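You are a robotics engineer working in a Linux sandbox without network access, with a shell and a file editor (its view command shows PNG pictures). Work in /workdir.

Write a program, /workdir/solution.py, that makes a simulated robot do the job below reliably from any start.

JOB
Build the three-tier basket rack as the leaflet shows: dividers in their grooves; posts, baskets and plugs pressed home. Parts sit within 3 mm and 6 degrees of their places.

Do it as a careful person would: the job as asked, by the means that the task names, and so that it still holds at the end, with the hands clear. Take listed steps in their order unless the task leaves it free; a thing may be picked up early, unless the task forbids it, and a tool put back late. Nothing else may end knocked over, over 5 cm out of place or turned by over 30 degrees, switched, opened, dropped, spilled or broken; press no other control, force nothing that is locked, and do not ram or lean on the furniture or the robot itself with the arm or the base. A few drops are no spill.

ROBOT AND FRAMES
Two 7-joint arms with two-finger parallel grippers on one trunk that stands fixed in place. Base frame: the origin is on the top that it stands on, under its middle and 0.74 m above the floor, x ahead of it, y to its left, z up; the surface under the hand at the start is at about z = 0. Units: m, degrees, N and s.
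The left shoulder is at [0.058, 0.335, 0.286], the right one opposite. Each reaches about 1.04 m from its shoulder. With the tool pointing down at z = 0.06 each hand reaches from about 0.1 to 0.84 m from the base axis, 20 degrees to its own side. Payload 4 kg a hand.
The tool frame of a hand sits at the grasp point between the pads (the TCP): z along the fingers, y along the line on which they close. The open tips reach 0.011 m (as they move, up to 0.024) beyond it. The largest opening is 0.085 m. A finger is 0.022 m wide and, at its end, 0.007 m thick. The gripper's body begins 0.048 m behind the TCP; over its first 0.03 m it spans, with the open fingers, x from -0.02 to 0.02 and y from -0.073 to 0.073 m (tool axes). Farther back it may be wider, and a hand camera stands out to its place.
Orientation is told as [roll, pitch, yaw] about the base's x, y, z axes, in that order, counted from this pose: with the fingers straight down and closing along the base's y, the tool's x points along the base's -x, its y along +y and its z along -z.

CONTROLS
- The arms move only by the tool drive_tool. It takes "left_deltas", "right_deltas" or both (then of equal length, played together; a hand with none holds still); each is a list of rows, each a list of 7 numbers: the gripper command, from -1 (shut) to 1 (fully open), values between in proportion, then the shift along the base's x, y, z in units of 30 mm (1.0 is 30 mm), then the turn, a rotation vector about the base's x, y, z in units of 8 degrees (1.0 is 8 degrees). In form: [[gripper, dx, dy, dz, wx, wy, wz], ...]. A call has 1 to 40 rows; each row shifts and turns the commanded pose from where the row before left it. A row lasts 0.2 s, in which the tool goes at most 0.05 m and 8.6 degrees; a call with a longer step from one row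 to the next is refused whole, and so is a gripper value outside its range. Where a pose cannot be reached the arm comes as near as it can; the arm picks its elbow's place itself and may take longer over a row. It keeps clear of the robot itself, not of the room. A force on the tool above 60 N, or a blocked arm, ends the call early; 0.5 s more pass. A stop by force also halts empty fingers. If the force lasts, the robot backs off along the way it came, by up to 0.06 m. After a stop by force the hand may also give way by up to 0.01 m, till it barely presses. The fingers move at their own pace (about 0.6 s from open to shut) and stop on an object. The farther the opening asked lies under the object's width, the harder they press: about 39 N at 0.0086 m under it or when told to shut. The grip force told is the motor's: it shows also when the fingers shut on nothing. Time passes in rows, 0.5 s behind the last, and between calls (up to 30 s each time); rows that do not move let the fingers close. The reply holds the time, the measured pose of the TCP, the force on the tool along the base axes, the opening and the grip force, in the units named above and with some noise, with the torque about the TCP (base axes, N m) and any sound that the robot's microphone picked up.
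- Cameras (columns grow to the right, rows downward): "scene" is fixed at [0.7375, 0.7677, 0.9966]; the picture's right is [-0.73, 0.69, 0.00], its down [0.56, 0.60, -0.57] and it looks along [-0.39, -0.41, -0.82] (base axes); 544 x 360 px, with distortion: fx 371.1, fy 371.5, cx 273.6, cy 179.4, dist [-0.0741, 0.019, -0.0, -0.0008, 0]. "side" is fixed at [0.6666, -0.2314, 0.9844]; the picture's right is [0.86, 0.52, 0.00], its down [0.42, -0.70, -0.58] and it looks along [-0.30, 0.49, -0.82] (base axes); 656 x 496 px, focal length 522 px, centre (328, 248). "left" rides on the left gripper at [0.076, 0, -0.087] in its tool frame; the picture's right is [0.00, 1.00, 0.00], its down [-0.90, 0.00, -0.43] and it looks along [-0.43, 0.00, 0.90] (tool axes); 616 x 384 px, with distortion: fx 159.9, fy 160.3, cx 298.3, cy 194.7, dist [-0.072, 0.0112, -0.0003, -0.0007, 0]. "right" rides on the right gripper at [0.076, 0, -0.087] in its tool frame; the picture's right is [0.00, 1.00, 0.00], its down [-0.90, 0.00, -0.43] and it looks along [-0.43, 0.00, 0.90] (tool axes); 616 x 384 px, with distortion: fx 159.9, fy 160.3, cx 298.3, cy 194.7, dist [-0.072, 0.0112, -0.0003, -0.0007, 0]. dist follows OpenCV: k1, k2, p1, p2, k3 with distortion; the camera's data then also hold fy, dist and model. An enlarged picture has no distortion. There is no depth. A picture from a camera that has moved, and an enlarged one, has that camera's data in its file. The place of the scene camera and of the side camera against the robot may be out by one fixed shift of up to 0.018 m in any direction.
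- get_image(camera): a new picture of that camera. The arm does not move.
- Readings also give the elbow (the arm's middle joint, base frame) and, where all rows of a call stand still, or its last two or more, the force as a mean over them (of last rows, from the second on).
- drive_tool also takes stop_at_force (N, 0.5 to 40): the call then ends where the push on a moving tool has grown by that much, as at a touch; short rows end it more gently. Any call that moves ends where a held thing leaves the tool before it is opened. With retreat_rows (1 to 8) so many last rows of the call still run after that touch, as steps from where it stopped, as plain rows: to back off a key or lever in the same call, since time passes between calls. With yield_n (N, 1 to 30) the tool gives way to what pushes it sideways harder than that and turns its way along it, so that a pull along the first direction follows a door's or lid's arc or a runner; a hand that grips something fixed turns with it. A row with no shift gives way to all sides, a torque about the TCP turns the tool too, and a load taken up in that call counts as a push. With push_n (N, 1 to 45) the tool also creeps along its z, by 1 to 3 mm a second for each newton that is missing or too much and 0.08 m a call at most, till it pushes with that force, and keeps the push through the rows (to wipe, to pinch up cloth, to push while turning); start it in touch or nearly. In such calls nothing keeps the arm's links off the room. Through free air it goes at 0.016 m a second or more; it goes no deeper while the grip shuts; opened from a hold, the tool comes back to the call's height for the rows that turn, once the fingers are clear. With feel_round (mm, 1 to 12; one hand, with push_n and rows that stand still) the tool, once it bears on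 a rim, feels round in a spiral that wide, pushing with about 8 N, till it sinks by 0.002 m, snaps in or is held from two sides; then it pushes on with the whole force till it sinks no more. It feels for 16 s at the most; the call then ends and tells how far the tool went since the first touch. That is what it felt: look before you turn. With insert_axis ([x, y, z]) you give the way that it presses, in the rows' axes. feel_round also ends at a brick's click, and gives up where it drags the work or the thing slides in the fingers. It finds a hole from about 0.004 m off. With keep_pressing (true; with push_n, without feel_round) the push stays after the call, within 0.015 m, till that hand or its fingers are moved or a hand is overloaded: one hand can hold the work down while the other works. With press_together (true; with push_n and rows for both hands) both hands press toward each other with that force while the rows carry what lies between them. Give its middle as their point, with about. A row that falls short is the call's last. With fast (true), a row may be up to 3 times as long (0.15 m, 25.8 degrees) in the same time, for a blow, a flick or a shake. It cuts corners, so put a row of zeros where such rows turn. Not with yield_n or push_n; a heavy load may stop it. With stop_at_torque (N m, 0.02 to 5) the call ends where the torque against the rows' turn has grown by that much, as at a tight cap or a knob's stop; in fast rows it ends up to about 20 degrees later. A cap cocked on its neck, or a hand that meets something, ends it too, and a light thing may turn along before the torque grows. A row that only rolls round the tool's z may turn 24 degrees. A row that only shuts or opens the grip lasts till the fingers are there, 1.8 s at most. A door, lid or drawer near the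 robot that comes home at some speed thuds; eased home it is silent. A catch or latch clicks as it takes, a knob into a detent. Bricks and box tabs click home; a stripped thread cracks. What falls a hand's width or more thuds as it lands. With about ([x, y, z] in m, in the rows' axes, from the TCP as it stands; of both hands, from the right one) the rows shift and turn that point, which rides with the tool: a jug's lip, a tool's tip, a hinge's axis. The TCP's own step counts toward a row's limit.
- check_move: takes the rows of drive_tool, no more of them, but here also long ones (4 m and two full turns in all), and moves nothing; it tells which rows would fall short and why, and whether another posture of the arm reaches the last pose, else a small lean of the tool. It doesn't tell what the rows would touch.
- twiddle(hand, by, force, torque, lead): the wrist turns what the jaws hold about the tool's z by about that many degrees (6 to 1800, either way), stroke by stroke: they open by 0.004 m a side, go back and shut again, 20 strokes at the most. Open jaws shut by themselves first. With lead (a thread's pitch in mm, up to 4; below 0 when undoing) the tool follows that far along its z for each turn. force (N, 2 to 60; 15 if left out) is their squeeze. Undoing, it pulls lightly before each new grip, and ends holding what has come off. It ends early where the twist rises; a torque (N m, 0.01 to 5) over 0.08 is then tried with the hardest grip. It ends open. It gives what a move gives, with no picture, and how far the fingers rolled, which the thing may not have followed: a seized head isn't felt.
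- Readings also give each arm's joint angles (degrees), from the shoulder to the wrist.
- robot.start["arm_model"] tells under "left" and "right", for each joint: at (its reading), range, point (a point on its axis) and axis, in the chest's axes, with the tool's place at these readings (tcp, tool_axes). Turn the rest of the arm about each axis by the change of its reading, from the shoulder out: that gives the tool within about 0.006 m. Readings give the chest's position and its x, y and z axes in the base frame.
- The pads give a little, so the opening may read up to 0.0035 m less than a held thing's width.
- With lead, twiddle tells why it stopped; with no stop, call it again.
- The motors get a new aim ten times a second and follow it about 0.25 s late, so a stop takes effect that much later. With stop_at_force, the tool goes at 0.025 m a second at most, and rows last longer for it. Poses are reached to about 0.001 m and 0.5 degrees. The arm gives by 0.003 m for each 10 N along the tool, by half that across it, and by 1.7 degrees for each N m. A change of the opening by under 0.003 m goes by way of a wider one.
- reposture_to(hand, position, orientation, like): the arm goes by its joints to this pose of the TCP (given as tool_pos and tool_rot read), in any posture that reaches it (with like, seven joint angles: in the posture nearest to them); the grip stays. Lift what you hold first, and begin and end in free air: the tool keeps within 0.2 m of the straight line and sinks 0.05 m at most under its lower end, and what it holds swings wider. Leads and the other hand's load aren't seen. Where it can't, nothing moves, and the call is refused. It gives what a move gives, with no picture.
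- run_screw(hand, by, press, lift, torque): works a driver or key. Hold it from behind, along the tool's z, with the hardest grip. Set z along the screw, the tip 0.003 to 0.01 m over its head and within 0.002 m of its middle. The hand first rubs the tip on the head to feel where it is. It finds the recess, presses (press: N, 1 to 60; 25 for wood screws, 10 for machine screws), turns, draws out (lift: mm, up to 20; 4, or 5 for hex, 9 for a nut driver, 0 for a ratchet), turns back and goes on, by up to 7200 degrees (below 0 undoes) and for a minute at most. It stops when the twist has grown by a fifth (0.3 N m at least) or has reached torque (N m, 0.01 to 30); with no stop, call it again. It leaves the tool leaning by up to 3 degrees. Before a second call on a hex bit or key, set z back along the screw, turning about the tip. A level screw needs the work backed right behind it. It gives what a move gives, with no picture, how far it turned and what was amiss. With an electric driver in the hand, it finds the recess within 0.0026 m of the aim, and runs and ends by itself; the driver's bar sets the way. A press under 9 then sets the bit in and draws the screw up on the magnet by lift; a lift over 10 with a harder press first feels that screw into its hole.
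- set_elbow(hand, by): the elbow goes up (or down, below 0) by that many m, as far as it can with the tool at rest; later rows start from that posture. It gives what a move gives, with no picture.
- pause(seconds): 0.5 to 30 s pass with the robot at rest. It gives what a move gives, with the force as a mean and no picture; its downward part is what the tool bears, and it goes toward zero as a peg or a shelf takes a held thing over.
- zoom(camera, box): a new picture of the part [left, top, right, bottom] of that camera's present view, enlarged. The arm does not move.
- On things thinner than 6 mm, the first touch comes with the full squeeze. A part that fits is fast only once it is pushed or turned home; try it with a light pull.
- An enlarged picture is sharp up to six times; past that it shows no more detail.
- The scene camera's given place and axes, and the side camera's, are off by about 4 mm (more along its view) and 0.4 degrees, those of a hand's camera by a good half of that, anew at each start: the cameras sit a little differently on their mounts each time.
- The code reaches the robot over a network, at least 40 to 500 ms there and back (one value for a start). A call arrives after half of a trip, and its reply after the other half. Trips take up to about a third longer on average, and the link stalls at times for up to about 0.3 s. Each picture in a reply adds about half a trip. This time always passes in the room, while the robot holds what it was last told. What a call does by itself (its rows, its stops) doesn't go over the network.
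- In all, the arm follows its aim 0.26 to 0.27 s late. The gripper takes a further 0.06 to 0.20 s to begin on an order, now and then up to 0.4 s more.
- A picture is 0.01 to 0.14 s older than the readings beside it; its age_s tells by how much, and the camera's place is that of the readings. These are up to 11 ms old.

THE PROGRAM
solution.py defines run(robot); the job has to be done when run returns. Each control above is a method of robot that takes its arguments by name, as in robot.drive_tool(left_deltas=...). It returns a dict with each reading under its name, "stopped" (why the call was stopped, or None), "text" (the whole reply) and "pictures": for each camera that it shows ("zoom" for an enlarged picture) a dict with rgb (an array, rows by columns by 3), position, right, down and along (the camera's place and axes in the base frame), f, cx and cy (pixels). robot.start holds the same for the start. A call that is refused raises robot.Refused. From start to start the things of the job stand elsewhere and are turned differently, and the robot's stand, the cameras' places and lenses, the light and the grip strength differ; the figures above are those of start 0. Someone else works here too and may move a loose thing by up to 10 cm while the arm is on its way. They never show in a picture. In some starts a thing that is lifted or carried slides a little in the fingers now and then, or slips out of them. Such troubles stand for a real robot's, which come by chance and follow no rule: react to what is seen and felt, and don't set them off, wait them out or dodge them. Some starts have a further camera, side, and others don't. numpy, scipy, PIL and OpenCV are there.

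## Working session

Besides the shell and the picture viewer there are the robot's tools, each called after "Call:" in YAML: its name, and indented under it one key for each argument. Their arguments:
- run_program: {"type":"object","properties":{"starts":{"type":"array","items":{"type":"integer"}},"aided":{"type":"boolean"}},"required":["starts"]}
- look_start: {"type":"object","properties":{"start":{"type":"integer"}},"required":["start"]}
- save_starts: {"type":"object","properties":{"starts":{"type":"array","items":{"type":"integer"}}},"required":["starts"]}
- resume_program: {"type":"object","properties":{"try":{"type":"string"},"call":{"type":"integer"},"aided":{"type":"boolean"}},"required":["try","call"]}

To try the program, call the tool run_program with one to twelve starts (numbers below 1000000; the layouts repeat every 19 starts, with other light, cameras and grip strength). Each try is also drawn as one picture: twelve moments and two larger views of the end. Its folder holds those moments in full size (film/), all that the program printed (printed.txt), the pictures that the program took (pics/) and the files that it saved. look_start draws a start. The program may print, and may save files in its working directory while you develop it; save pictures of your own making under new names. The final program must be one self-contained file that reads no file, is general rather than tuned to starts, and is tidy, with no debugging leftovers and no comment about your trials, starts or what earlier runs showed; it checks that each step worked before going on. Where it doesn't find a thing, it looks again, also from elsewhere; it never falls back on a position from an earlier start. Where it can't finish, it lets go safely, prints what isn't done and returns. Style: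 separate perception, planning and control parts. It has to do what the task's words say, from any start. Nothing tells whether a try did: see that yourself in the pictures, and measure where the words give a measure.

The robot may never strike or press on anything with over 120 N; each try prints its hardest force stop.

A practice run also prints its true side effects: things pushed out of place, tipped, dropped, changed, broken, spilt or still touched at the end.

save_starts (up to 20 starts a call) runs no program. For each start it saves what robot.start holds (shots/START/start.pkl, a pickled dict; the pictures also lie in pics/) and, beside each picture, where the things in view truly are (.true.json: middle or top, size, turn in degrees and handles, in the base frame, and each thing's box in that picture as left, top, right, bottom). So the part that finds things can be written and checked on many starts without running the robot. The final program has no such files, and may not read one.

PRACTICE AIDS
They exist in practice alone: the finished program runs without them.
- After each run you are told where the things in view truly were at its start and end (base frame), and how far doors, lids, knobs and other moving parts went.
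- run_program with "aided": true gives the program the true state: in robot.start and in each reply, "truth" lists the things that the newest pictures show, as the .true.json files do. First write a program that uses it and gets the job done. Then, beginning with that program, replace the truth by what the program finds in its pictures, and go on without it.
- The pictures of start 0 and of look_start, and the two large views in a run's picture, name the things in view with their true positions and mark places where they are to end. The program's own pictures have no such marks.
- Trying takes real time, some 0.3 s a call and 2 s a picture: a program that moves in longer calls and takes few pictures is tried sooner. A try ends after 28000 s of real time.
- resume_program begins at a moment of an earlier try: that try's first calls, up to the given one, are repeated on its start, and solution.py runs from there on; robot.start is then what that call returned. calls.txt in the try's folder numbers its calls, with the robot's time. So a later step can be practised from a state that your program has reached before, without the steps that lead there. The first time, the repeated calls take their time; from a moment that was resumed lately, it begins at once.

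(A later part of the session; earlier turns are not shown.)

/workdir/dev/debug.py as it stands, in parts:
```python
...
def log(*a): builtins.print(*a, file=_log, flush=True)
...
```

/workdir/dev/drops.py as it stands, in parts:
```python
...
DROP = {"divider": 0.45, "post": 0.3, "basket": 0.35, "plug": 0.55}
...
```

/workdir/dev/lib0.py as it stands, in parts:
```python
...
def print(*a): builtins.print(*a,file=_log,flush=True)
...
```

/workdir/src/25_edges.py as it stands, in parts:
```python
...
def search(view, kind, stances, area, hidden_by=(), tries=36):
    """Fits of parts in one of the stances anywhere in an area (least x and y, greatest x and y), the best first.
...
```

```bash
cd /workdir
python - <<'E'
import glob,re
n=0
for d in sorted(glob.glob('/workdir/runs/*/log.txt')):
    L=open(d).read().split('\n')
    picks=sum('=====' in l for l in L)
    n+=picks
    for i,l in enumerate(L):
        if l.startswith('PRINT') and 'slipped' in l and not any('@DROP' in x for x in L[max(0,i-12):i]):
            calls=[x for x in L[max(0,i-120):i] if re.match(r'#\d+ t=',x)]
            k=max(j for j,x in enumerate(calls) if 'g=-1.00 d=[0. 0. 0.]  ' in x and float(re.search(r'w=([\d.]+)',x)[1])>0.001) if any('g=-1.00 d=[0. 0. 0.]  ' in x and float(re.search(r'w=([\d.]+)',x)[1])>0.001 for x in calls) else 0
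            f=lambda x:(float(re.search(r't=([\d.]+)',x)[1]),x.split()[3],re.search(r'-> (\[.*?\])',x)[1],float(re.search(r'w=([\d.]+)',x)[1]))
            C=[f(x) for x in calls[k:]]; j=next((j for j,c in enumerate(C) if c[3]<0.4*C[0][3]),len(C)-1)
            print(d.split('/')[-2],l.split(': the ')[1][:12],'after',round(C[j][0]-C[0][0],1),'s, call',j,C[j][1],C[j-1][2],'->',C[j][2])
print(n,'picks')
E
```

```text
015_start3 post slipped after 11.9 s, call 4 repos [0.3605, 0.1744, 0.1855] -> [0.2441, 0.3714, 0.2042]
016_start13 post slipped after 6.8 s, call 2 repos [0.4146, -0.0126, 0.1703] -> [0.2473, 0.1046, 0.2977]
016_start18 pink basket  after 6.4 s, call 2 repos [0.2621, 0.0005, 0.1154] -> [0.2623, -0.0001, 0.226]
016_start6 post slipped after 12.2 s, call 3 repos [0.2783, 0.2529, 0.3209] -> [0.1534, 0.4092, 0.3206]
016_start8 divider slip after 35.3 s, call 3 repos [0.3911, 0.2968, 0.0961] -> [0.3915, 0.2967, 0.0874]
017_start14 post slipped after 8.3 s, call 3 repos [0.3506, -0.0591, 0.2207] -> [0.3255, 0.0048, 0.22]
018_start29 divider slip after 12.3 s, call 5 drive [0.2165, 0.2597, 0.1274] -> [0.2162, 0.2599, 0.102]
018_start34 plug slipped after 8.6 s, call 3 repos [0.362, 0.433, 0.3582] -> [0.2856, 0.4087, 0.358]
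021_start47 divider slip after 15.6 s, call 3 repos [0.3773, 0.4192, 0.1556] -> [0.37, 0.3346, 0.1715]
813 picks
```

```bash
cd /workdir; awk '/^#[0-9]+/{n=substr($1,2)+0} n>=208 && n<=232' runs/021_start39/log.txt | grep -v "repos err\|drive g=" | cut -c1-200; echo; awk '/^#[0-9]+/{n=substr($1,2)+0} n>=239 && n<=247' runs/021_start43/log.txt | cut -c1-230; ls runs/021_start39/c02[12]*.png runs/021_start43/c02[34]*.png | xargs -n1 basename | tr '\n' ' '
```

```text
  @DROP post at [0.2344 0.3544 0.2641]
      >> heard: thud
PRINT post on the blue basket: the post slipped from the fingers
#215 zoom left _shots
      TRUE short post [0.221, 0.367, 0.079] yaw 142.0 tilt 0
  @search post 0.45@[117, 472, 22] 0.42@[208, 425, 22] 0.41@[181, 425, 20] 0.39@[117, 422, 21] 0.39@[117, 448, 21] 0.35@[243, 425, 21] 0.33@[98, 365, 19] (10.2s)
#218 zoom left _examine
#221 zoom left _examine
#223 zoom left _examine
  @pin_down post 0.44 [112.4 523.3  14.5] [ 42.5  89.5 132.3] mid [112.2 470.8  14.2] lean 90 from [117. 472.  22.] lean 90 (7.3s)
  @find post [112.4 523.3  14.5] [ 0.  89.6 89.8] (18.5s)
  @choose_grasp ===== post [ 0.4141 -0.0146  0.1196] left hold 1.04 passing=False cost 3.02 (8.4s)
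#227 zoom left confirm
  @search post 0.44@[416, -15, 67] (0.3s)
  @search post  (0.0s)
  @confirm True [415.7 -14.6 119.6] [0. 0. 0.] (0.4s)

#239 t=888.9 r repos err=[-0.6  0.4 -0.5] dq=1.2 -> [0.2916, 0.0273, 0.1473] [-0.1, -19.8, 160.1] F[0.1, 1.2, -0.2] T[0.02, 0.01, -0.01] w=0.0852 
#240 zoom right _examine
  @pin_down post 0.53 [289.6  79.6  20.1] [-154.6   89.4  -60.4] mid [293.4  27.3  20.6] lean 91 from [293.  27.  19.] lean 90 (7.9s)
  @find post [289.6  79.6  20.1] [180.   89.4 -85.8] (71.9s)
  @choose_grasp ===== post [0.2896 0.0796 0.0201] right hold 0.60 passing=False cost 4.02 (4.9s)
#241 t=904.4 r drive g=-0.27 d=[0. 0. 0.]  -> [0.2918, 0.0272, 0.1475] [-0.1, -19.8, 160.1] F[0.7, -0.5, 0.1] T[0.01, 0.03, 0.01] w=0.0308 
#242 t=906.3 r repos err=[ 0.2 -0.1 -0.3] dq=0.3 -> [0.2927, 0.0266, 0.1968] [-0.1, -19.7, 160.1] F[0.0, 0.0, -0.1] T[-0.01, 0.02, 0.01] w=0.0308 
#243 t=912.6 r repos err=[-0.3  0.2  0. ] dq=1.8 -> [0.2908, 0.0588, 0.111] [0.1, 35.2, 94.3] F[0.2, 1.0, 0.7] T[-0.03, -0.01, 0.02] w=0.0308 
#244 t=913.9 r repos err=[-0.2  0.1 -0.1] dq=0.4 -> [0.2909, 0.0587, 0.1109] [0.1, 35.3, 94.3] F[0.8, 0.6, 0.7] T[-0.03, 0.0, 0.02] w=0.0308 
#245 t=917.5 r drive g=-0.27 d=[  0.2  -0.1 -63.9] stop=6 -> [0.2904, 0.0576, 0.0666] [0.2, 35.3, 94.4] F[0.0, 0.1, -0.8] T[0.03, 0.02, -0.01] w=0.0308 STOP:stopped in row 13 (right hand): the force on the tool changed by as much 
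#246 t=920.1 r drive g=-0.27 d=[ 0.  0. 72.]  -> [0.2909, 0.0593, 0.1392] [0.1, 35.2, 94.3] F[0.2, -0.8, 0.0] T[-0.02, 0.01, -0.01] w=0.0308 
PRINT post on the blue basket: the post was missed: the fingers met something
#247 t=928.6 r repos err=[-0.1  0.4 -0.1] dq=1.3 -> [0.3107, 0.0969, 0.2609] [-0.1, -12.0, -140.0] F[-0.8, -0.5, 0.1] T[0.0, -0.03, 0.01] w=0.0308 
c0215.png c0218.png c0221.png c0223.png c0227.png c0231.png c0233.png c0235.png c0238.png c0240.png c0248.png 
```

```bash
cd /workdir && dev/mm 3 0.85 runs/021_start39/c0215.png runs/021_start39/c0218.png runs/021_start39/c0221.png runs/021_start43/c0235.png runs/021_start43/c0238.png runs/021_start43/c0240.png $(ls runs/021_start42/c02*.png | head -4 | tail -3)
```

```text
(no output)
```

View /workdir/tmp/m.png

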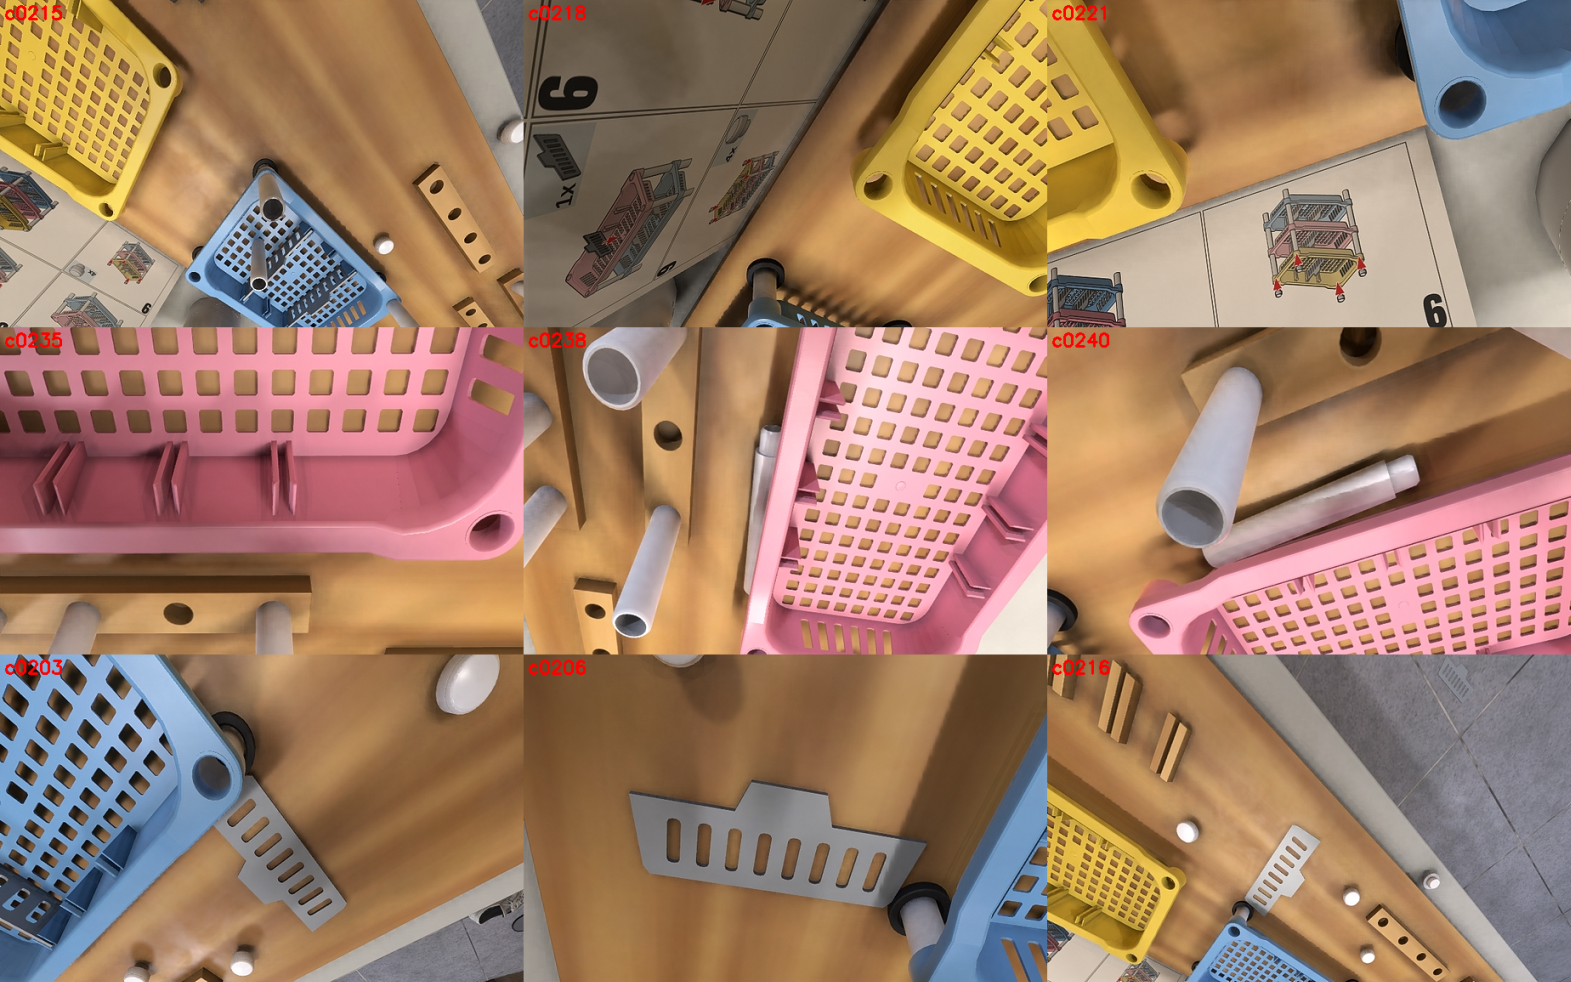

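```bash
cd /workdir && ls && cat dev/build && wc -l src/*.py && ls runs | tail -30
```

```text
dev
pics
runs
shots
solution.py
src
start0
tmp
#!/bin/bash
# dev/build            -> final file;   dev/build extra.py ... -> with debug and extras appended
cd /workdir
if [ $# -eq 0 ]; then cat src/*.py > solution.py; else cat src/*.py dev/debug.py "$@" > solution.py; fi
python -c "import ast;ast.parse(open('solution.py').read())" && wc -l solution.py
   120 src/00_head.py
   162 src/10_kit.py
   265 src/20_perception.py
   356 src/25_edges.py
   584 src/30_planning.py
   231 src/40_control.py
   242 src/50_scout.py
   356 src/60_job.py
  2316 total
017_start3
017_start4
017_start8
017_start9
018_start21
018_start23
018_start24
018_start25
018_start26
018_start29
018_start30
018_start31
018_start32
018_start34
018_start35
018_start37
019_start23
020_start23
021_start38
021_start39
021_start40
021_start41
021_start42
021_start43
021_start44
021_start45
021_start46
021_start47
021_start48
021_start49
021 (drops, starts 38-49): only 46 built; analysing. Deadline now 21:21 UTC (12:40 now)
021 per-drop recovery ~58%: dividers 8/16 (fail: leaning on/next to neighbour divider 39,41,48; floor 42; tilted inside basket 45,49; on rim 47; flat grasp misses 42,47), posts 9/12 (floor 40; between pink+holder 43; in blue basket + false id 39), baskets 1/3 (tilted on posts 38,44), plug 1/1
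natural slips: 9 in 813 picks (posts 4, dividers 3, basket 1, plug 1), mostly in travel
```

```bash
cd /workdir && cat src/00_head.py src/10_kit.py
```

```text
"""Builds the three-tier basket rack.

The parts of this file, in order: the kit's measures, perception, planning, control and the job.
Poses are 4 x 4 matrices in the base frame; lengths are in m, angles in degrees unless named otherwise.
"""
import heapq
import itertools
from collections import Counter
from contextlib import contextmanager
from copy import copy
from dataclasses import dataclass, field, replace

import cv2
import numpy as np
from scipy.optimize import least_squares
from scipy.spatial.transform import Rotation

HANDS = ("left", "right")
UP = np.array([0.0, 0.0, 1.0])


class Trouble(Exception):
    """A step did not work."""


class Refusal(Trouble):
    """The robot would not begin a move."""


class Lost(Trouble):
    """A part is not where it was thought to be; it may be round the place."""

    def __init__(self, part, what, place=None):
        super().__init__(f"the {part.name} {what}")
        self.part, self.place = part, part.pose[:3, 3] if place is None else place


class Hopeless(Exception):
    """The job cannot go on."""


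# ======================================================================================
# Poses
# ======================================================================================

def pose_of(position=(0, 0, 0), rotation=None):
    pose = np.eye(4)
    pose[:3, 3] = position
    if rotation is not None:
        pose[:3, :3] = rotation
    return pose


def turned(axes, angles):
    return Rotation.from_euler(axes, angles, degrees=True).as_matrix()


def level_pose(position, yaw=0.0):
    return pose_of(position, turned("z", yaw))


FINGERS_DOWN = np.diag([-1.0, 1.0, -1.0])


def tool_pose(position, yaw=0.0, pitch=0.0, roll=0.0):
    return pose_of(position, turned("xyz", [roll, pitch, yaw]) @ FINGERS_DOWN)


def shifted(pose, shift):
    moved = pose.copy()
    moved[..., :3, 3] += shift
    return moved


def inverse(pose):
    return np.linalg.inv(pose)


def transform(pose, points):
    return np.asarray(points, float) @ pose[:3, :3].T + pose[:3, 3]


def nudged(pose, step):
    """The pose after a shift and a rotation vector (rad), both in its own axes."""
    return pose @ pose_of(step[:3], Rotation.from_rotvec(step[3:6]).as_matrix())


def yaw_of(pose):
    return bearing_of(pose[:3, 0])


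def lean_of(pose):
    return np.degrees(np.arccos(np.clip(pose[2, 2], -1, 1)))


def angle_between(a, b):
    return np.degrees(Rotation.from_matrix(a[:3, :3].T @ b[:3, :3]).magnitude())


def gap_between(a, b):
    return np.linalg.norm(a[:3, 3] - b[:3, 3])


def unit(vectors):
    vectors = np.asarray(vectors, float)
    return vectors / np.maximum(np.linalg.norm(vectors, axis=-1, keepdims=True), 1e-12)


def bearing_of(direction):
    return np.degrees(np.arctan2(direction[1], direction[0]))


def lattice(*axes):
    return np.array(list(itertools.product(*axes)), float)


def box_corners(middle, half):
    return np.asarray(middle, float) + lattice((-1, 1), (-1, 1), (-1, 1)) * half


# ======================================================================================
# The kit. Each part's frame sits in the middle of its top, z up, x along its long side.
# ======================================================================================

TABLE, BOARD = 0.0, 0.012
BLUE_TOP = BOARD + 0.060
RIM = (0.114, 0.068)
BASKET_HEIGHT = 0.048
SOCKETS = lattice((-0.110, 0.110), (-0.066, 0.066), (0,))
TIER = 0.105
POST_LENGTH, POST_RADIUS, SPIGOT = 0.105, 0.0085, 0.012
DIVIDER_HEIGHT = 0.049
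PLUG_HEIGHT, PLUG_RADIUS, PLUG_DOME = 0.023, 0.010, 0.0125
HEIGHT = {"basket": BASKET_HEIGHT, "post": POST_LENGTH, "divider": DIVIDER_HEIGHT, "plug": PLUG_HEIGHT}
COUNT = {"basket": 3, "post": 8, "divider": 4, "plug": 4}

# Room that the arms keep out of, as boxes (pose, half sizes, rounding): the pole between the arms and the walls;
# and, counted from the blue basket, the leaflet that leans behind the kit and the empty strip in front of it.
ROOM = [(pose_of((0, 0, 0.5)), (0.01, 0.01, 0.5), 0.05), (pose_of((-0.73, 0, 0)), (0.5, 2, 2), 0), (pose_of((0, 1.5, 0)), (2, 0.5, 2), 0)]
ROUND_KIT = [(pose_of((-0.183, 0.31, 0.068), turned("y", -25)), (0.01, 0.22, 0.16), 0),
             (pose_of((0.182, -0.115, -0.053)), (0.013, 0.086, 0.007), 0)]

# Solids as rounded boxes: middle, half sizes, rounding.
SOLIDS = {
    "basket": [((0, s * 0.071, -0.026), (0.115, 0.007, 0.022), 0) for s in (-1, 1)]
    + [((s * 0.115, 0, -0.024), (0.007, 0.078, 0.024), 0) for s in (-1, 1)]
    + [((0, 0, -0.046), (0.110, 0.066, 0.002), 0)],
    "post": [((0, 0, -POST_LENGTH / 2), (0, 0, POST_LENGTH / 2 - 0.006), POST_RADIUS)],
    "divider": [((0, 0, -0.031), (0.061, 0.0012, 0.018), 0), ((0, 0, -0.007), (0.018, 0.0012, 0.007), 0)],
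    "plug": [((0, 0, -PLUG_HEIGHT / 2), (0, 0, 0.003), PLUG_RADIUS)],
    "leg": [((0, 0, -0.030), (0, 0, 0.020), 0.009), ((0, 0, -0.056), (0.008, 0.008, 0), 0.006)],
    "post holder": [((0, 0, -0.101), (0.014, 0.024, 0.006), 0.001)],
    "divider holder": [((0, 0, -0.040), (0.027, 0.008, 0.009), 0)],
    "ground": [((0, 0, -0.05), (1.5, 1.5, 0.05), 0)],
}


def _balls(points, radius):
    return np.column_stack([points, np.full(len(points), radius)])


# The same solids as balls (x, y, z, radius), for a part that is carried.
BALLS = {
    "basket": np.vstack([
        _balls(lattice(np.linspace(-0.114, 0.114, 13), (-0.070, 0.070), (-0.008,)), 0.008),
        _balls(lattice((-0.114, 0.114), np.linspace(-0.05, 0.05, 6), (-0.008,)), 0.008),
        _balls(lattice(np.linspace(-0.099, 0.099, 11), np.linspace(-0.055, 0.055, 6), (-0.040,)), 0.008)]),
    "post": _balls(lattice((0,), (0,), np.linspace(-0.097, -0.008, 9)), POST_RADIUS),
    "divider": _balls(lattice(np.linspace(-0.057, 0.057, 11), (0,), (-0.045, -0.031, -0.017)), 0.004),
    "plug": _balls(lattice((0,), (0,), (-0.009, -0.014)), 0.009),
}


@dataclass(eq=False)
class Part:
    kind: str
    pose: np.ndarray
    colour: str = ""
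    fitted: bool = False
    examined: bool = False

    @property
    def name(self):
        return f"{self.colour} {self.kind}".strip()

    @property
    def fallen(self):
        return lean_of(self.pose) > 35


def symmetries_of(kind):
    return np.array([level_pose((0, 0, 0), yaw) for yaw in range(0, 360, 15 if kind in ("post", "plug") else 180)])


def turned_like(kind, pose, other):
    """Of the poses that are the same for the part, the one nearest to another."""
    return min(pose @ symmetries_of(kind), key=lambda option: angle_between(option, other))


def misplacement(kind, pose, seat):
    """The most that a part is off a seat to the side, and the most that it is too high or too low."""
    marks = {"basket": SOCKETS, "divider": lattice((-0.055, 0.055), (0,), (-0.013, -0.045))}.get(kind, [(0, 0, 0), -HEIGHT[kind] * UP])
    misses = transform(turned_like(kind, pose, seat), marks) - transform(seat, marks)
    return np.linalg.norm(misses[:, :2], axis=1).max(), np.abs(misses[:, 2]).max()


def is_home(kind, pose, seat):
    return np.less(misplacement(kind, pose, seat), (0.0045, 0.0025)).all()


def has_entered(kind, pose, seat):
    """A post may lean in its socket."""
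    return np.less(misplacement(kind, pose, seat), (0.020 if kind == "post" else 0.007, 0.009)).all()


def flipped(kind, pose):
    """The pose, end for end, in which a part looks most like it does in this one."""
    return pose @ pose_of({"post": -POST_LENGTH, "divider": -0.062, "plug": -0.0117}[kind] * UP, turned("x", 180))


def middle_of(kind, pose):
    return transform(pose, (0, 0, -HEIGHT[kind] / 2))


def corners_of(kind, pose, margin=0.0):
    """The corners of the boxes that hold a part."""
    return transform(pose, np.vstack([box_corners(middle, np.add(half, rounding + margin)) for middle, half, rounding in SOLIDS[kind]]))


def laid(kind, yaw, surface):
    """The pose of a part that lies over the origin: a divider on its face, another with its x down."""
    rotation = turned("z", yaw) @ turned("x" if kind == "divider" else "y", 90)
    rise = {"post": POST_RADIUS, "plug": PLUG_RADIUS, "divider": 0.0012}[kind]
    return pose_of((surface + rise) * UP + rotation[:, 2] * HEIGHT[kind] / 2, rotation)


def standing(kind, surface):
    """The poses, over the origin, in which a part may stand on a surface or in its holder."""
    top = surface + HEIGHT[kind] + (0.0025 if kind == "post" else 0)
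    return [level_pose(top * UP, yaw) for yaw in np.arange(0, 180, 7.5 if kind == "divider" else 180)]


def upside_down(kind, surface):
    return [pose_of(surface * UP, turned("y", 180))] if kind == "plug" else []


def lying(kind, surface):
    """The poses, over the origin, in which a part may lie after a fall."""
    return [laid(kind, yaw, surface) for yaw in np.arange(0, 360, 20 if kind == "plug" else 7.5)] + upside_down(kind, surface)


@dataclass(eq=False)
class Slot:
    """A part's place in the frame of the basket that bears it; the part that is in it, and whether that is known to be home."""
    kind: str
    base: str
    pose: np.ndarray
    colour: str = ""
    part: Part = None
    done: bool = False

    @property
    def name(self):
        return f"{self.colour} {self.kind} on the {self.base} basket".strip()


def leaflet():
    """The leaflet's steps after the first, which stands built; the slots of a step have no order."""
    def dividers(base, *places):
        return [Slot("divider", base, level_pose((x, 0, 0.004), 90)) for x in places]

    def corners(kind, base, rise):
        return [Slot(kind, base, pose_of(socket + rise * UP)) for socket in SOCKETS]

    def basket(colour, base):
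        return [Slot("basket", base, pose_of(TIER * UP), colour)]

    return [dividers("blue", -0.040, 0.040), corners("post", "blue", POST_LENGTH - SPIGOT), basket("pink", "blue"),
            dividers("pink", 0), corners("post", "pink", POST_LENGTH - SPIGOT), basket("yellow", "pink"),
            dividers("yellow", 0), corners("plug", "yellow", PLUG_DOME)]
```

```bash
cd /workdir && cat src/20_perception.py
```

```text
# ======================================================================================
# Perception: parts' poses from pictures
# ======================================================================================

class View:
    """An undistorted picture. mount is the correction of its camera's pose, shared by all its pictures."""

    def __init__(self, picture, mount):
        self.rgb = np.asarray(picture["rgb"], np.uint8)
        axes = Rotation.from_matrix(np.column_stack([picture["right"], picture["down"], picture["along"]]))
        self.told = pose_of(picture["position"], axes.as_matrix())
        self.mount = mount
        self.focal = np.array([picture["f"], picture.get("fy", picture["f"])], float)
        self.centre = np.array([picture["cx"], picture["cy"]], float)
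        self.size = np.array(self.rgb.shape[1::-1])
        self.edges, self.screens, self._poses = {}, [], {}

    @property
    def pose(self):
        key = self.mount.tobytes()
        if key not in self._poses:
            self._poses[key] = nudged(self.told, self.mount)
        return self._poses[key]

    def hide(self, points):
        """Notes that a convex thing with these corners stands in front of what is looked at."""
        pixels = self.project(points)
        self.screens.append(pixels[_hull(pixels)])

    def project(self, points, pose=None):
        pose = self.pose if pose is None else pose
        local = (np.asarray(points, float) - pose[:3, 3]) @ pose[:3, :3]
        return local[..., :2] / np.maximum(local[..., 2:], 1e-3) * self.focal + self.centre

    def sees(self, points, border=2):
        pixels, ahead = self.project(points), (points - self.pose[:3, 3]) @ self.pose[:3, 2] > 0.01
        return ((pixels > border) & (pixels < self.size - 1 - border)).all(-1) & ahead

    def shows(self, points):
        """Which points lie in the picture and behind none of its screens."""
        shown, pixels = self.sees(points, 3), self.project(points)
        for screen in self.screens:
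            shown &= ~_inside(pixels, screen, 3.0)
        return shown

    def on_plane(self, pixels, height):
        """Where the pixels' rays meet the level plane."""
        pose, pixels = self.pose, np.asarray(pixels, float)
        rays = np.concatenate([(pixels - self.centre) / self.focal, np.ones_like(pixels[..., :1])], -1) @ pose[:3, :3].T
        return pose[:3, 3] + rays * (height - pose[2, 3]) / np.minimum(rays[..., 2:], -0.05)

    def flatten(self, image, plane, half, grain):
        """The image as it lies on the x-y plane of a pose; outside the picture it is nan."""
        xs, ys = (np.arange(-round(h / grain), round(h / grain) + 1) * grain for h in half)
        points = np.stack(np.broadcast_arrays(xs[None], ys[:, None], 0.0), -1)
        return sample(image, self.project(transform(plane, points)), np.nan), points


def sample(image, pixels, outside=0.0):
    grid = np.ascontiguousarray(pixels, np.float32).reshape(-1, pixels.shape[-2], 2)
    pieces = [cv2.remap(image, grid[i:i + 30000], None, cv2.INTER_LINEAR, borderMode=cv2.BORDER_CONSTANT,
                        borderValue=(outside,) * 4) for i in range(0, len(grid), 30000)]
    return np.concatenate(pieces).reshape(pixels.shape[:-1] + image.shape[2:])


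def _hull(pixels):
    return cv2.convexHull(np.float32(pixels), returnPoints=False)[:, 0]


def _inside(pixels, corners, margin):
    """Which pixels lie in the convex polygon, grown by the margin."""
    sides = unit(np.roll(corners, -1, 0) - corners)
    reach = pixels[:, None] - corners
    return (sides[:, 0] * reach[..., 1] - sides[:, 1] * reach[..., 0] > -margin).all(1)


def colourfulness(view, colour):
    """How strongly each pixel shows a basket's colour, whatever its brightness."""
    rgb = cv2.GaussianBlur(view.rgb.astype(np.float32), (0, 0), 0.5)
    weights = {"blue": (-1, 0, 1), "pink": (0.8, -2, 1.2), "yellow": (-0.6, 1.6, -1)}[colour]
    return rgb @ np.float32(weights) / (rgb.sum(2) + 40)


def disc(radius):
    return cv2.getStructuringElement(cv2.MORPH_ELLIPSE, (2 * int(radius) + 1,) * 2)


# --- Baskets: found by colour and outline, measured by the holes in their floors ---

FLOOR_LEVEL = -0.045
HOLE_PITCH = np.array([0.01332, 0.01309])
HOLE_CELLS = np.array([cell for cell in lattice(range(15), range(8)) if tuple(cell) not in ((7, 3), (7, 4))])
HOLES = np.column_stack([(HOLE_CELLS - (7, 3.5)) * HOLE_PITCH, np.full(len(HOLE_CELLS), FLOOR_LEVEL)])
_CORNER = 0.012 * np.array([(np.cos(a), np.sin(a), 0) for a in np.arange(12) * np.pi / 6])
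BASKET_HULL = np.vstack([(SOCKETS[:, None] + _CORNER + (0, 0, z)).reshape(-1, 3) for z in (0, -0.022)]
                        + [lattice((-0.106, 0.106), (-0.060, 0.060), (-BASKET_HEIGHT,))])


def basket_outlines(view, colour, top):
    """Level poses of baskets whose outlines fit patches of the colour, the best first."""
    score = colourfulness(view, colour)
    contours = []
    for share, neck in ((0.42, 1), (0.65, 2)):
        mask = (score > max(0.07, share * np.percentile(score, 99))).astype(np.uint8)
        mask = cv2.morphologyEx(cv2.morphologyEx(mask, cv2.MORPH_CLOSE, disc(1)), cv2.MORPH_OPEN, disc(neck))
        contours += cv2.findContours(mask, cv2.RETR_EXTERNAL, cv2.CHAIN_APPROX_SIMPLE)[0]
    ways = np.array([(np.cos(a), np.sin(a)) for a in np.arange(48) * np.pi / 24]).T
    found = []
    for contour in contours:
        if cv2.contourArea(contour) < 1500:
            continue
        pixels = contour[:, 0].astype(float)
        middle, sides, angle = cv2.minAreaRect(np.float32(view.on_plane(pixels, top)[:, :2] * 1000))
        if not (170 < max(sides) < 340 and 110 < min(sides) < 240):
            continue
        extents = pixels @ ways
        inside = ((pixels > 1) & (pixels < view.size - 2)).all(1)[extents.argmax(0)]

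        def misfit(x):
            hull = view.project(transform(level_pose((x[0], x[1], top), x[2]), BASKET_HULL))
            return ((hull @ ways).max(0) - extents.max(0)) * inside

        guess = [middle[0] / 1000, middle[1] / 1000, angle + (0 if sides[0] > sides[1] else 90)]
        fit = least_squares(misfit, guess, loss="cauchy", f_scale=2.0, x_scale=(0.001, 0.001, 0.5))
        found.append((np.abs(fit.fun).mean(), level_pose((fit.x[0], fit.x[1], top), fit.x[2])))
    return [pose for _, pose in sorted(found, key=lambda entry: entry[0])]


def hole_spots(view, colour, pose):
    """The middles of what look like floor holes, in the frame of a basket at about this pose."""
    grain = 0.0006
    flat, points = view.flatten(colourfulness(view, colour), pose @ pose_of((0, 0, FLOOR_LEVEL)), (0.135, 0.085), grain)
    flat = np.nan_to_num(flat, nan=-1.0)
    window = np.ones((25, 25), np.uint8)
    solid = cv2.morphologyEx(cv2.GaussianBlur(flat, (0, 0), 1.0), cv2.MORPH_CLOSE, window)
    open_ = np.maximum(cv2.morphologyEx(cv2.GaussianBlur(flat, (0, 0), 2.0), cv2.MORPH_OPEN, window), 0)
    mask = (solid > 0.04) & (solid - flat > np.maximum(0.5 * (solid - open_), 0.025))
    mask = cv2.morphologyEx(mask.astype(np.uint8), cv2.MORPH_OPEN, disc(2))
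    _, _, stats, middles = cv2.connectedComponentsWithStats(mask, connectivity=4)
    sides, areas = stats[:, 2:4] * grain, stats[:, 4] * grain ** 2
    good = (sides.min(1) > 0.0048) & (sides.max(1) < 0.0122) & (areas > 0.62 * sides.prod(1))
    if good.any():
        good &= areas > 0.68 * np.median(areas[good])
    return np.column_stack([points[0, 0, :2] + middles[good] * grain, np.full(good.sum(), FLOOR_LEVEL)])


def _largest_lattice(spots):
    """The largest group of spots that are each other's neighbours in the floor's grid, with their cells."""
    steps = (spots[None, :, :2] - spots[:, None, :2]) / HOLE_PITCH
    cells = np.round(steps)
    linked = (np.abs(cells).sum(2) == 1) & (np.linalg.norm(steps - cells, axis=2) < 0.25)
    best, left = {}, set(range(len(spots)))
    while left:
        queue = [left.pop()]
        group = {queue[0]: np.zeros(2)}
        for i in queue:
            for j in left.intersection(np.flatnonzero(linked[i]).tolist()):
                group[j] = group[i] + cells[i, j]
                left.remove(j)
                queue.append(j)
        best = max(best, group, key=len)
    return np.array(list(best)), np.array(list(best.values()))


@dataclass
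class Sighting:
    """Floor holes of a basket, matched to pixels of a view."""
    view: View
    holes: np.ndarray
    pixels: np.ndarray
    pose: np.ndarray


FREE = (0.02, 0.02, 0.02, 0.15, 0.15, 0.15)
STANDING = (0.02, 0.02, 0.00002, 0.0002, 0.0002, 0.15)


def _softened(misses, scale):
    return misses / (1 + (misses / scale) ** 2) ** 0.25


def _fit_holes(view, pose, holes, pixels, doubt):
    def misfit(step):
        return np.r_[_softened((view.project(transform(nudged(pose, step), holes)) - pixels).ravel(), 0.5), 0.3 * step / doubt]

    return nudged(pose, least_squares(misfit, np.zeros(6), x_scale=0.001, max_nfev=25).x)


def _matched(view, pose, pixels, within):
    """The floor holes that have a spot within so many m, and those spots' pixels."""
    local = inverse(pose)
    eye, camera = transform(local, view.pose[:3, 3]), local @ view.pose
    rays = np.column_stack([(pixels - view.centre) / view.focal, np.ones(len(pixels))]) @ camera[:3, :3].T
    spots = eye + rays * (FLOOR_LEVEL - eye[2]) / rays[:, 2:]
    gaps = np.linalg.norm(HOLES[:, None] - spots[None], axis=2)
    near = gaps.min(1) < within
    return HOLES[near], pixels[gaps.argmin(1)[near]]


def sight_basket(view, colour, guess, doubt=STANDING, fewest=16):
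    """A basket's exact pose near a guess, or None."""
    spots = hole_spots(view, colour, guess)
    if len(spots) < fewest:
        return None
    pixels = view.project(transform(guess, spots))
    members, cells = _largest_lattice(spots)
    if len(members) < 8:
        return None
    cells += np.round(np.median(spots[members, :2] / HOLE_PITCH + (7, 3.5) - cells, axis=0))
    holes = np.column_stack([(cells - (7, 3.5)) * HOLE_PITCH, spots[members, 2]])
    pose = _fit_holes(view, guess, holes, pixels[members], doubt)
    options = [pose @ pose_of((*(shift * HOLE_PITCH), 0)) for shift in lattice(range(-2, 3), range(-1, 2))]
    pose = max(options, key=lambda option: len(_matched(view, option, pixels, 0.003)[0]) - gap_between(option, guess) / 0.009)
    for within in (0.003, 0.0012):
        holes, matches = _matched(view, pose, pixels, within)
        if len(holes) < fewest:
            return None
        pose = _fit_holes(view, pose, holes, matches, doubt)
        if within == 0.003:
            pixels = view.project(transform(pose, hole_spots(view, colour, pose)))
            if len(pixels) < fewest:
                return None
    return Sighting(view, holes, matches, pose) if np.ptp(holes[:, :2], axis=0).min() > 0.025 else None


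def rim_agrees(view, colour, pose):
    """Whether the basket's colour ends at its rim on all sides that are seen, a long and a short one at least.
    The holes alone could be matched one row off."""
    score = colourfulness(view, colour)
    hull = view.project(transform(pose, BASKET_HULL))
    hull, verdicts = hull[_hull(hull)], ([], [])
    for axis, side in itertools.product((0, 1), (-1, 1)):
        rim = np.zeros((13, 3))
        rim[:, axis], rim[:, 1 - axis] = side * RIM[axis], np.linspace(-0.95, 0.95, 13) * RIM[1 - axis]
        inner, outer = transform(pose, rim), transform(pose, rim + 0.012 * side * np.eye(3)[axis])
        shown = view.shows(inner) & view.shows(outer) & ~_inside(view.project(outer), hull, 1.0)
        if shown.sum() >= 4:
            on, off = (sample(score, view.project(points[shown])[None])[0] for points in (inner, outer))
            verdicts[axis].append(np.mean((on > 0.06) & (off < 0.6 * on)) > 0.45)
    return all(of_axis and all(of_axis) for of_axis in verdicts)


def calibrate(sightings, mounts, top):
    """Corrects the cameras' mounts in place from sightings of one basket that stood still; gives its pose."""
    pose = level_pose((*sightings[0].pose[:2, 3], top), yaw_of(sightings[0].pose))
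    which = [[sighting.view.mount is mount for mount in mounts].index(True) for sighting in sightings]
    mount_doubt = np.tile([0.002, 0.002, 0.004] + [0.004] * 3, len(mounts))
    view_doubt = np.tile([0.00025] * 3 + [0.0005] * 3, len(sightings))

    def misfit(x):
        basket = nudged(pose, x[:6])
        shared, own = x[6:6 + len(mount_doubt)], x[6 + len(mount_doubt):]
        errors = [0.3 * shared / mount_doubt, 0.3 * own / view_doubt, 0.3 * x[2:5] / 0.0003]
        for sighting, i, extra in zip(sightings, which, own.reshape(-1, 6)):
            camera = nudged(sighting.view.told, shared[6 * i:6 * i + 6] + extra)
            misses = (sighting.view.project(transform(basket, sighting.holes), camera) - sighting.pixels).ravel()
            errors.append(0.5 * _softened(misses, 0.7))
        return np.concatenate(errors)

    x = least_squares(misfit, np.zeros(6 + len(mount_doubt) + len(view_doubt)), x_scale=0.001, max_nfev=12).x
    for i, mount in enumerate(mounts):
        mount[:] = x[6 + 6 * i:12 + 6 * i]
    return nudged(pose, x[:6])
```

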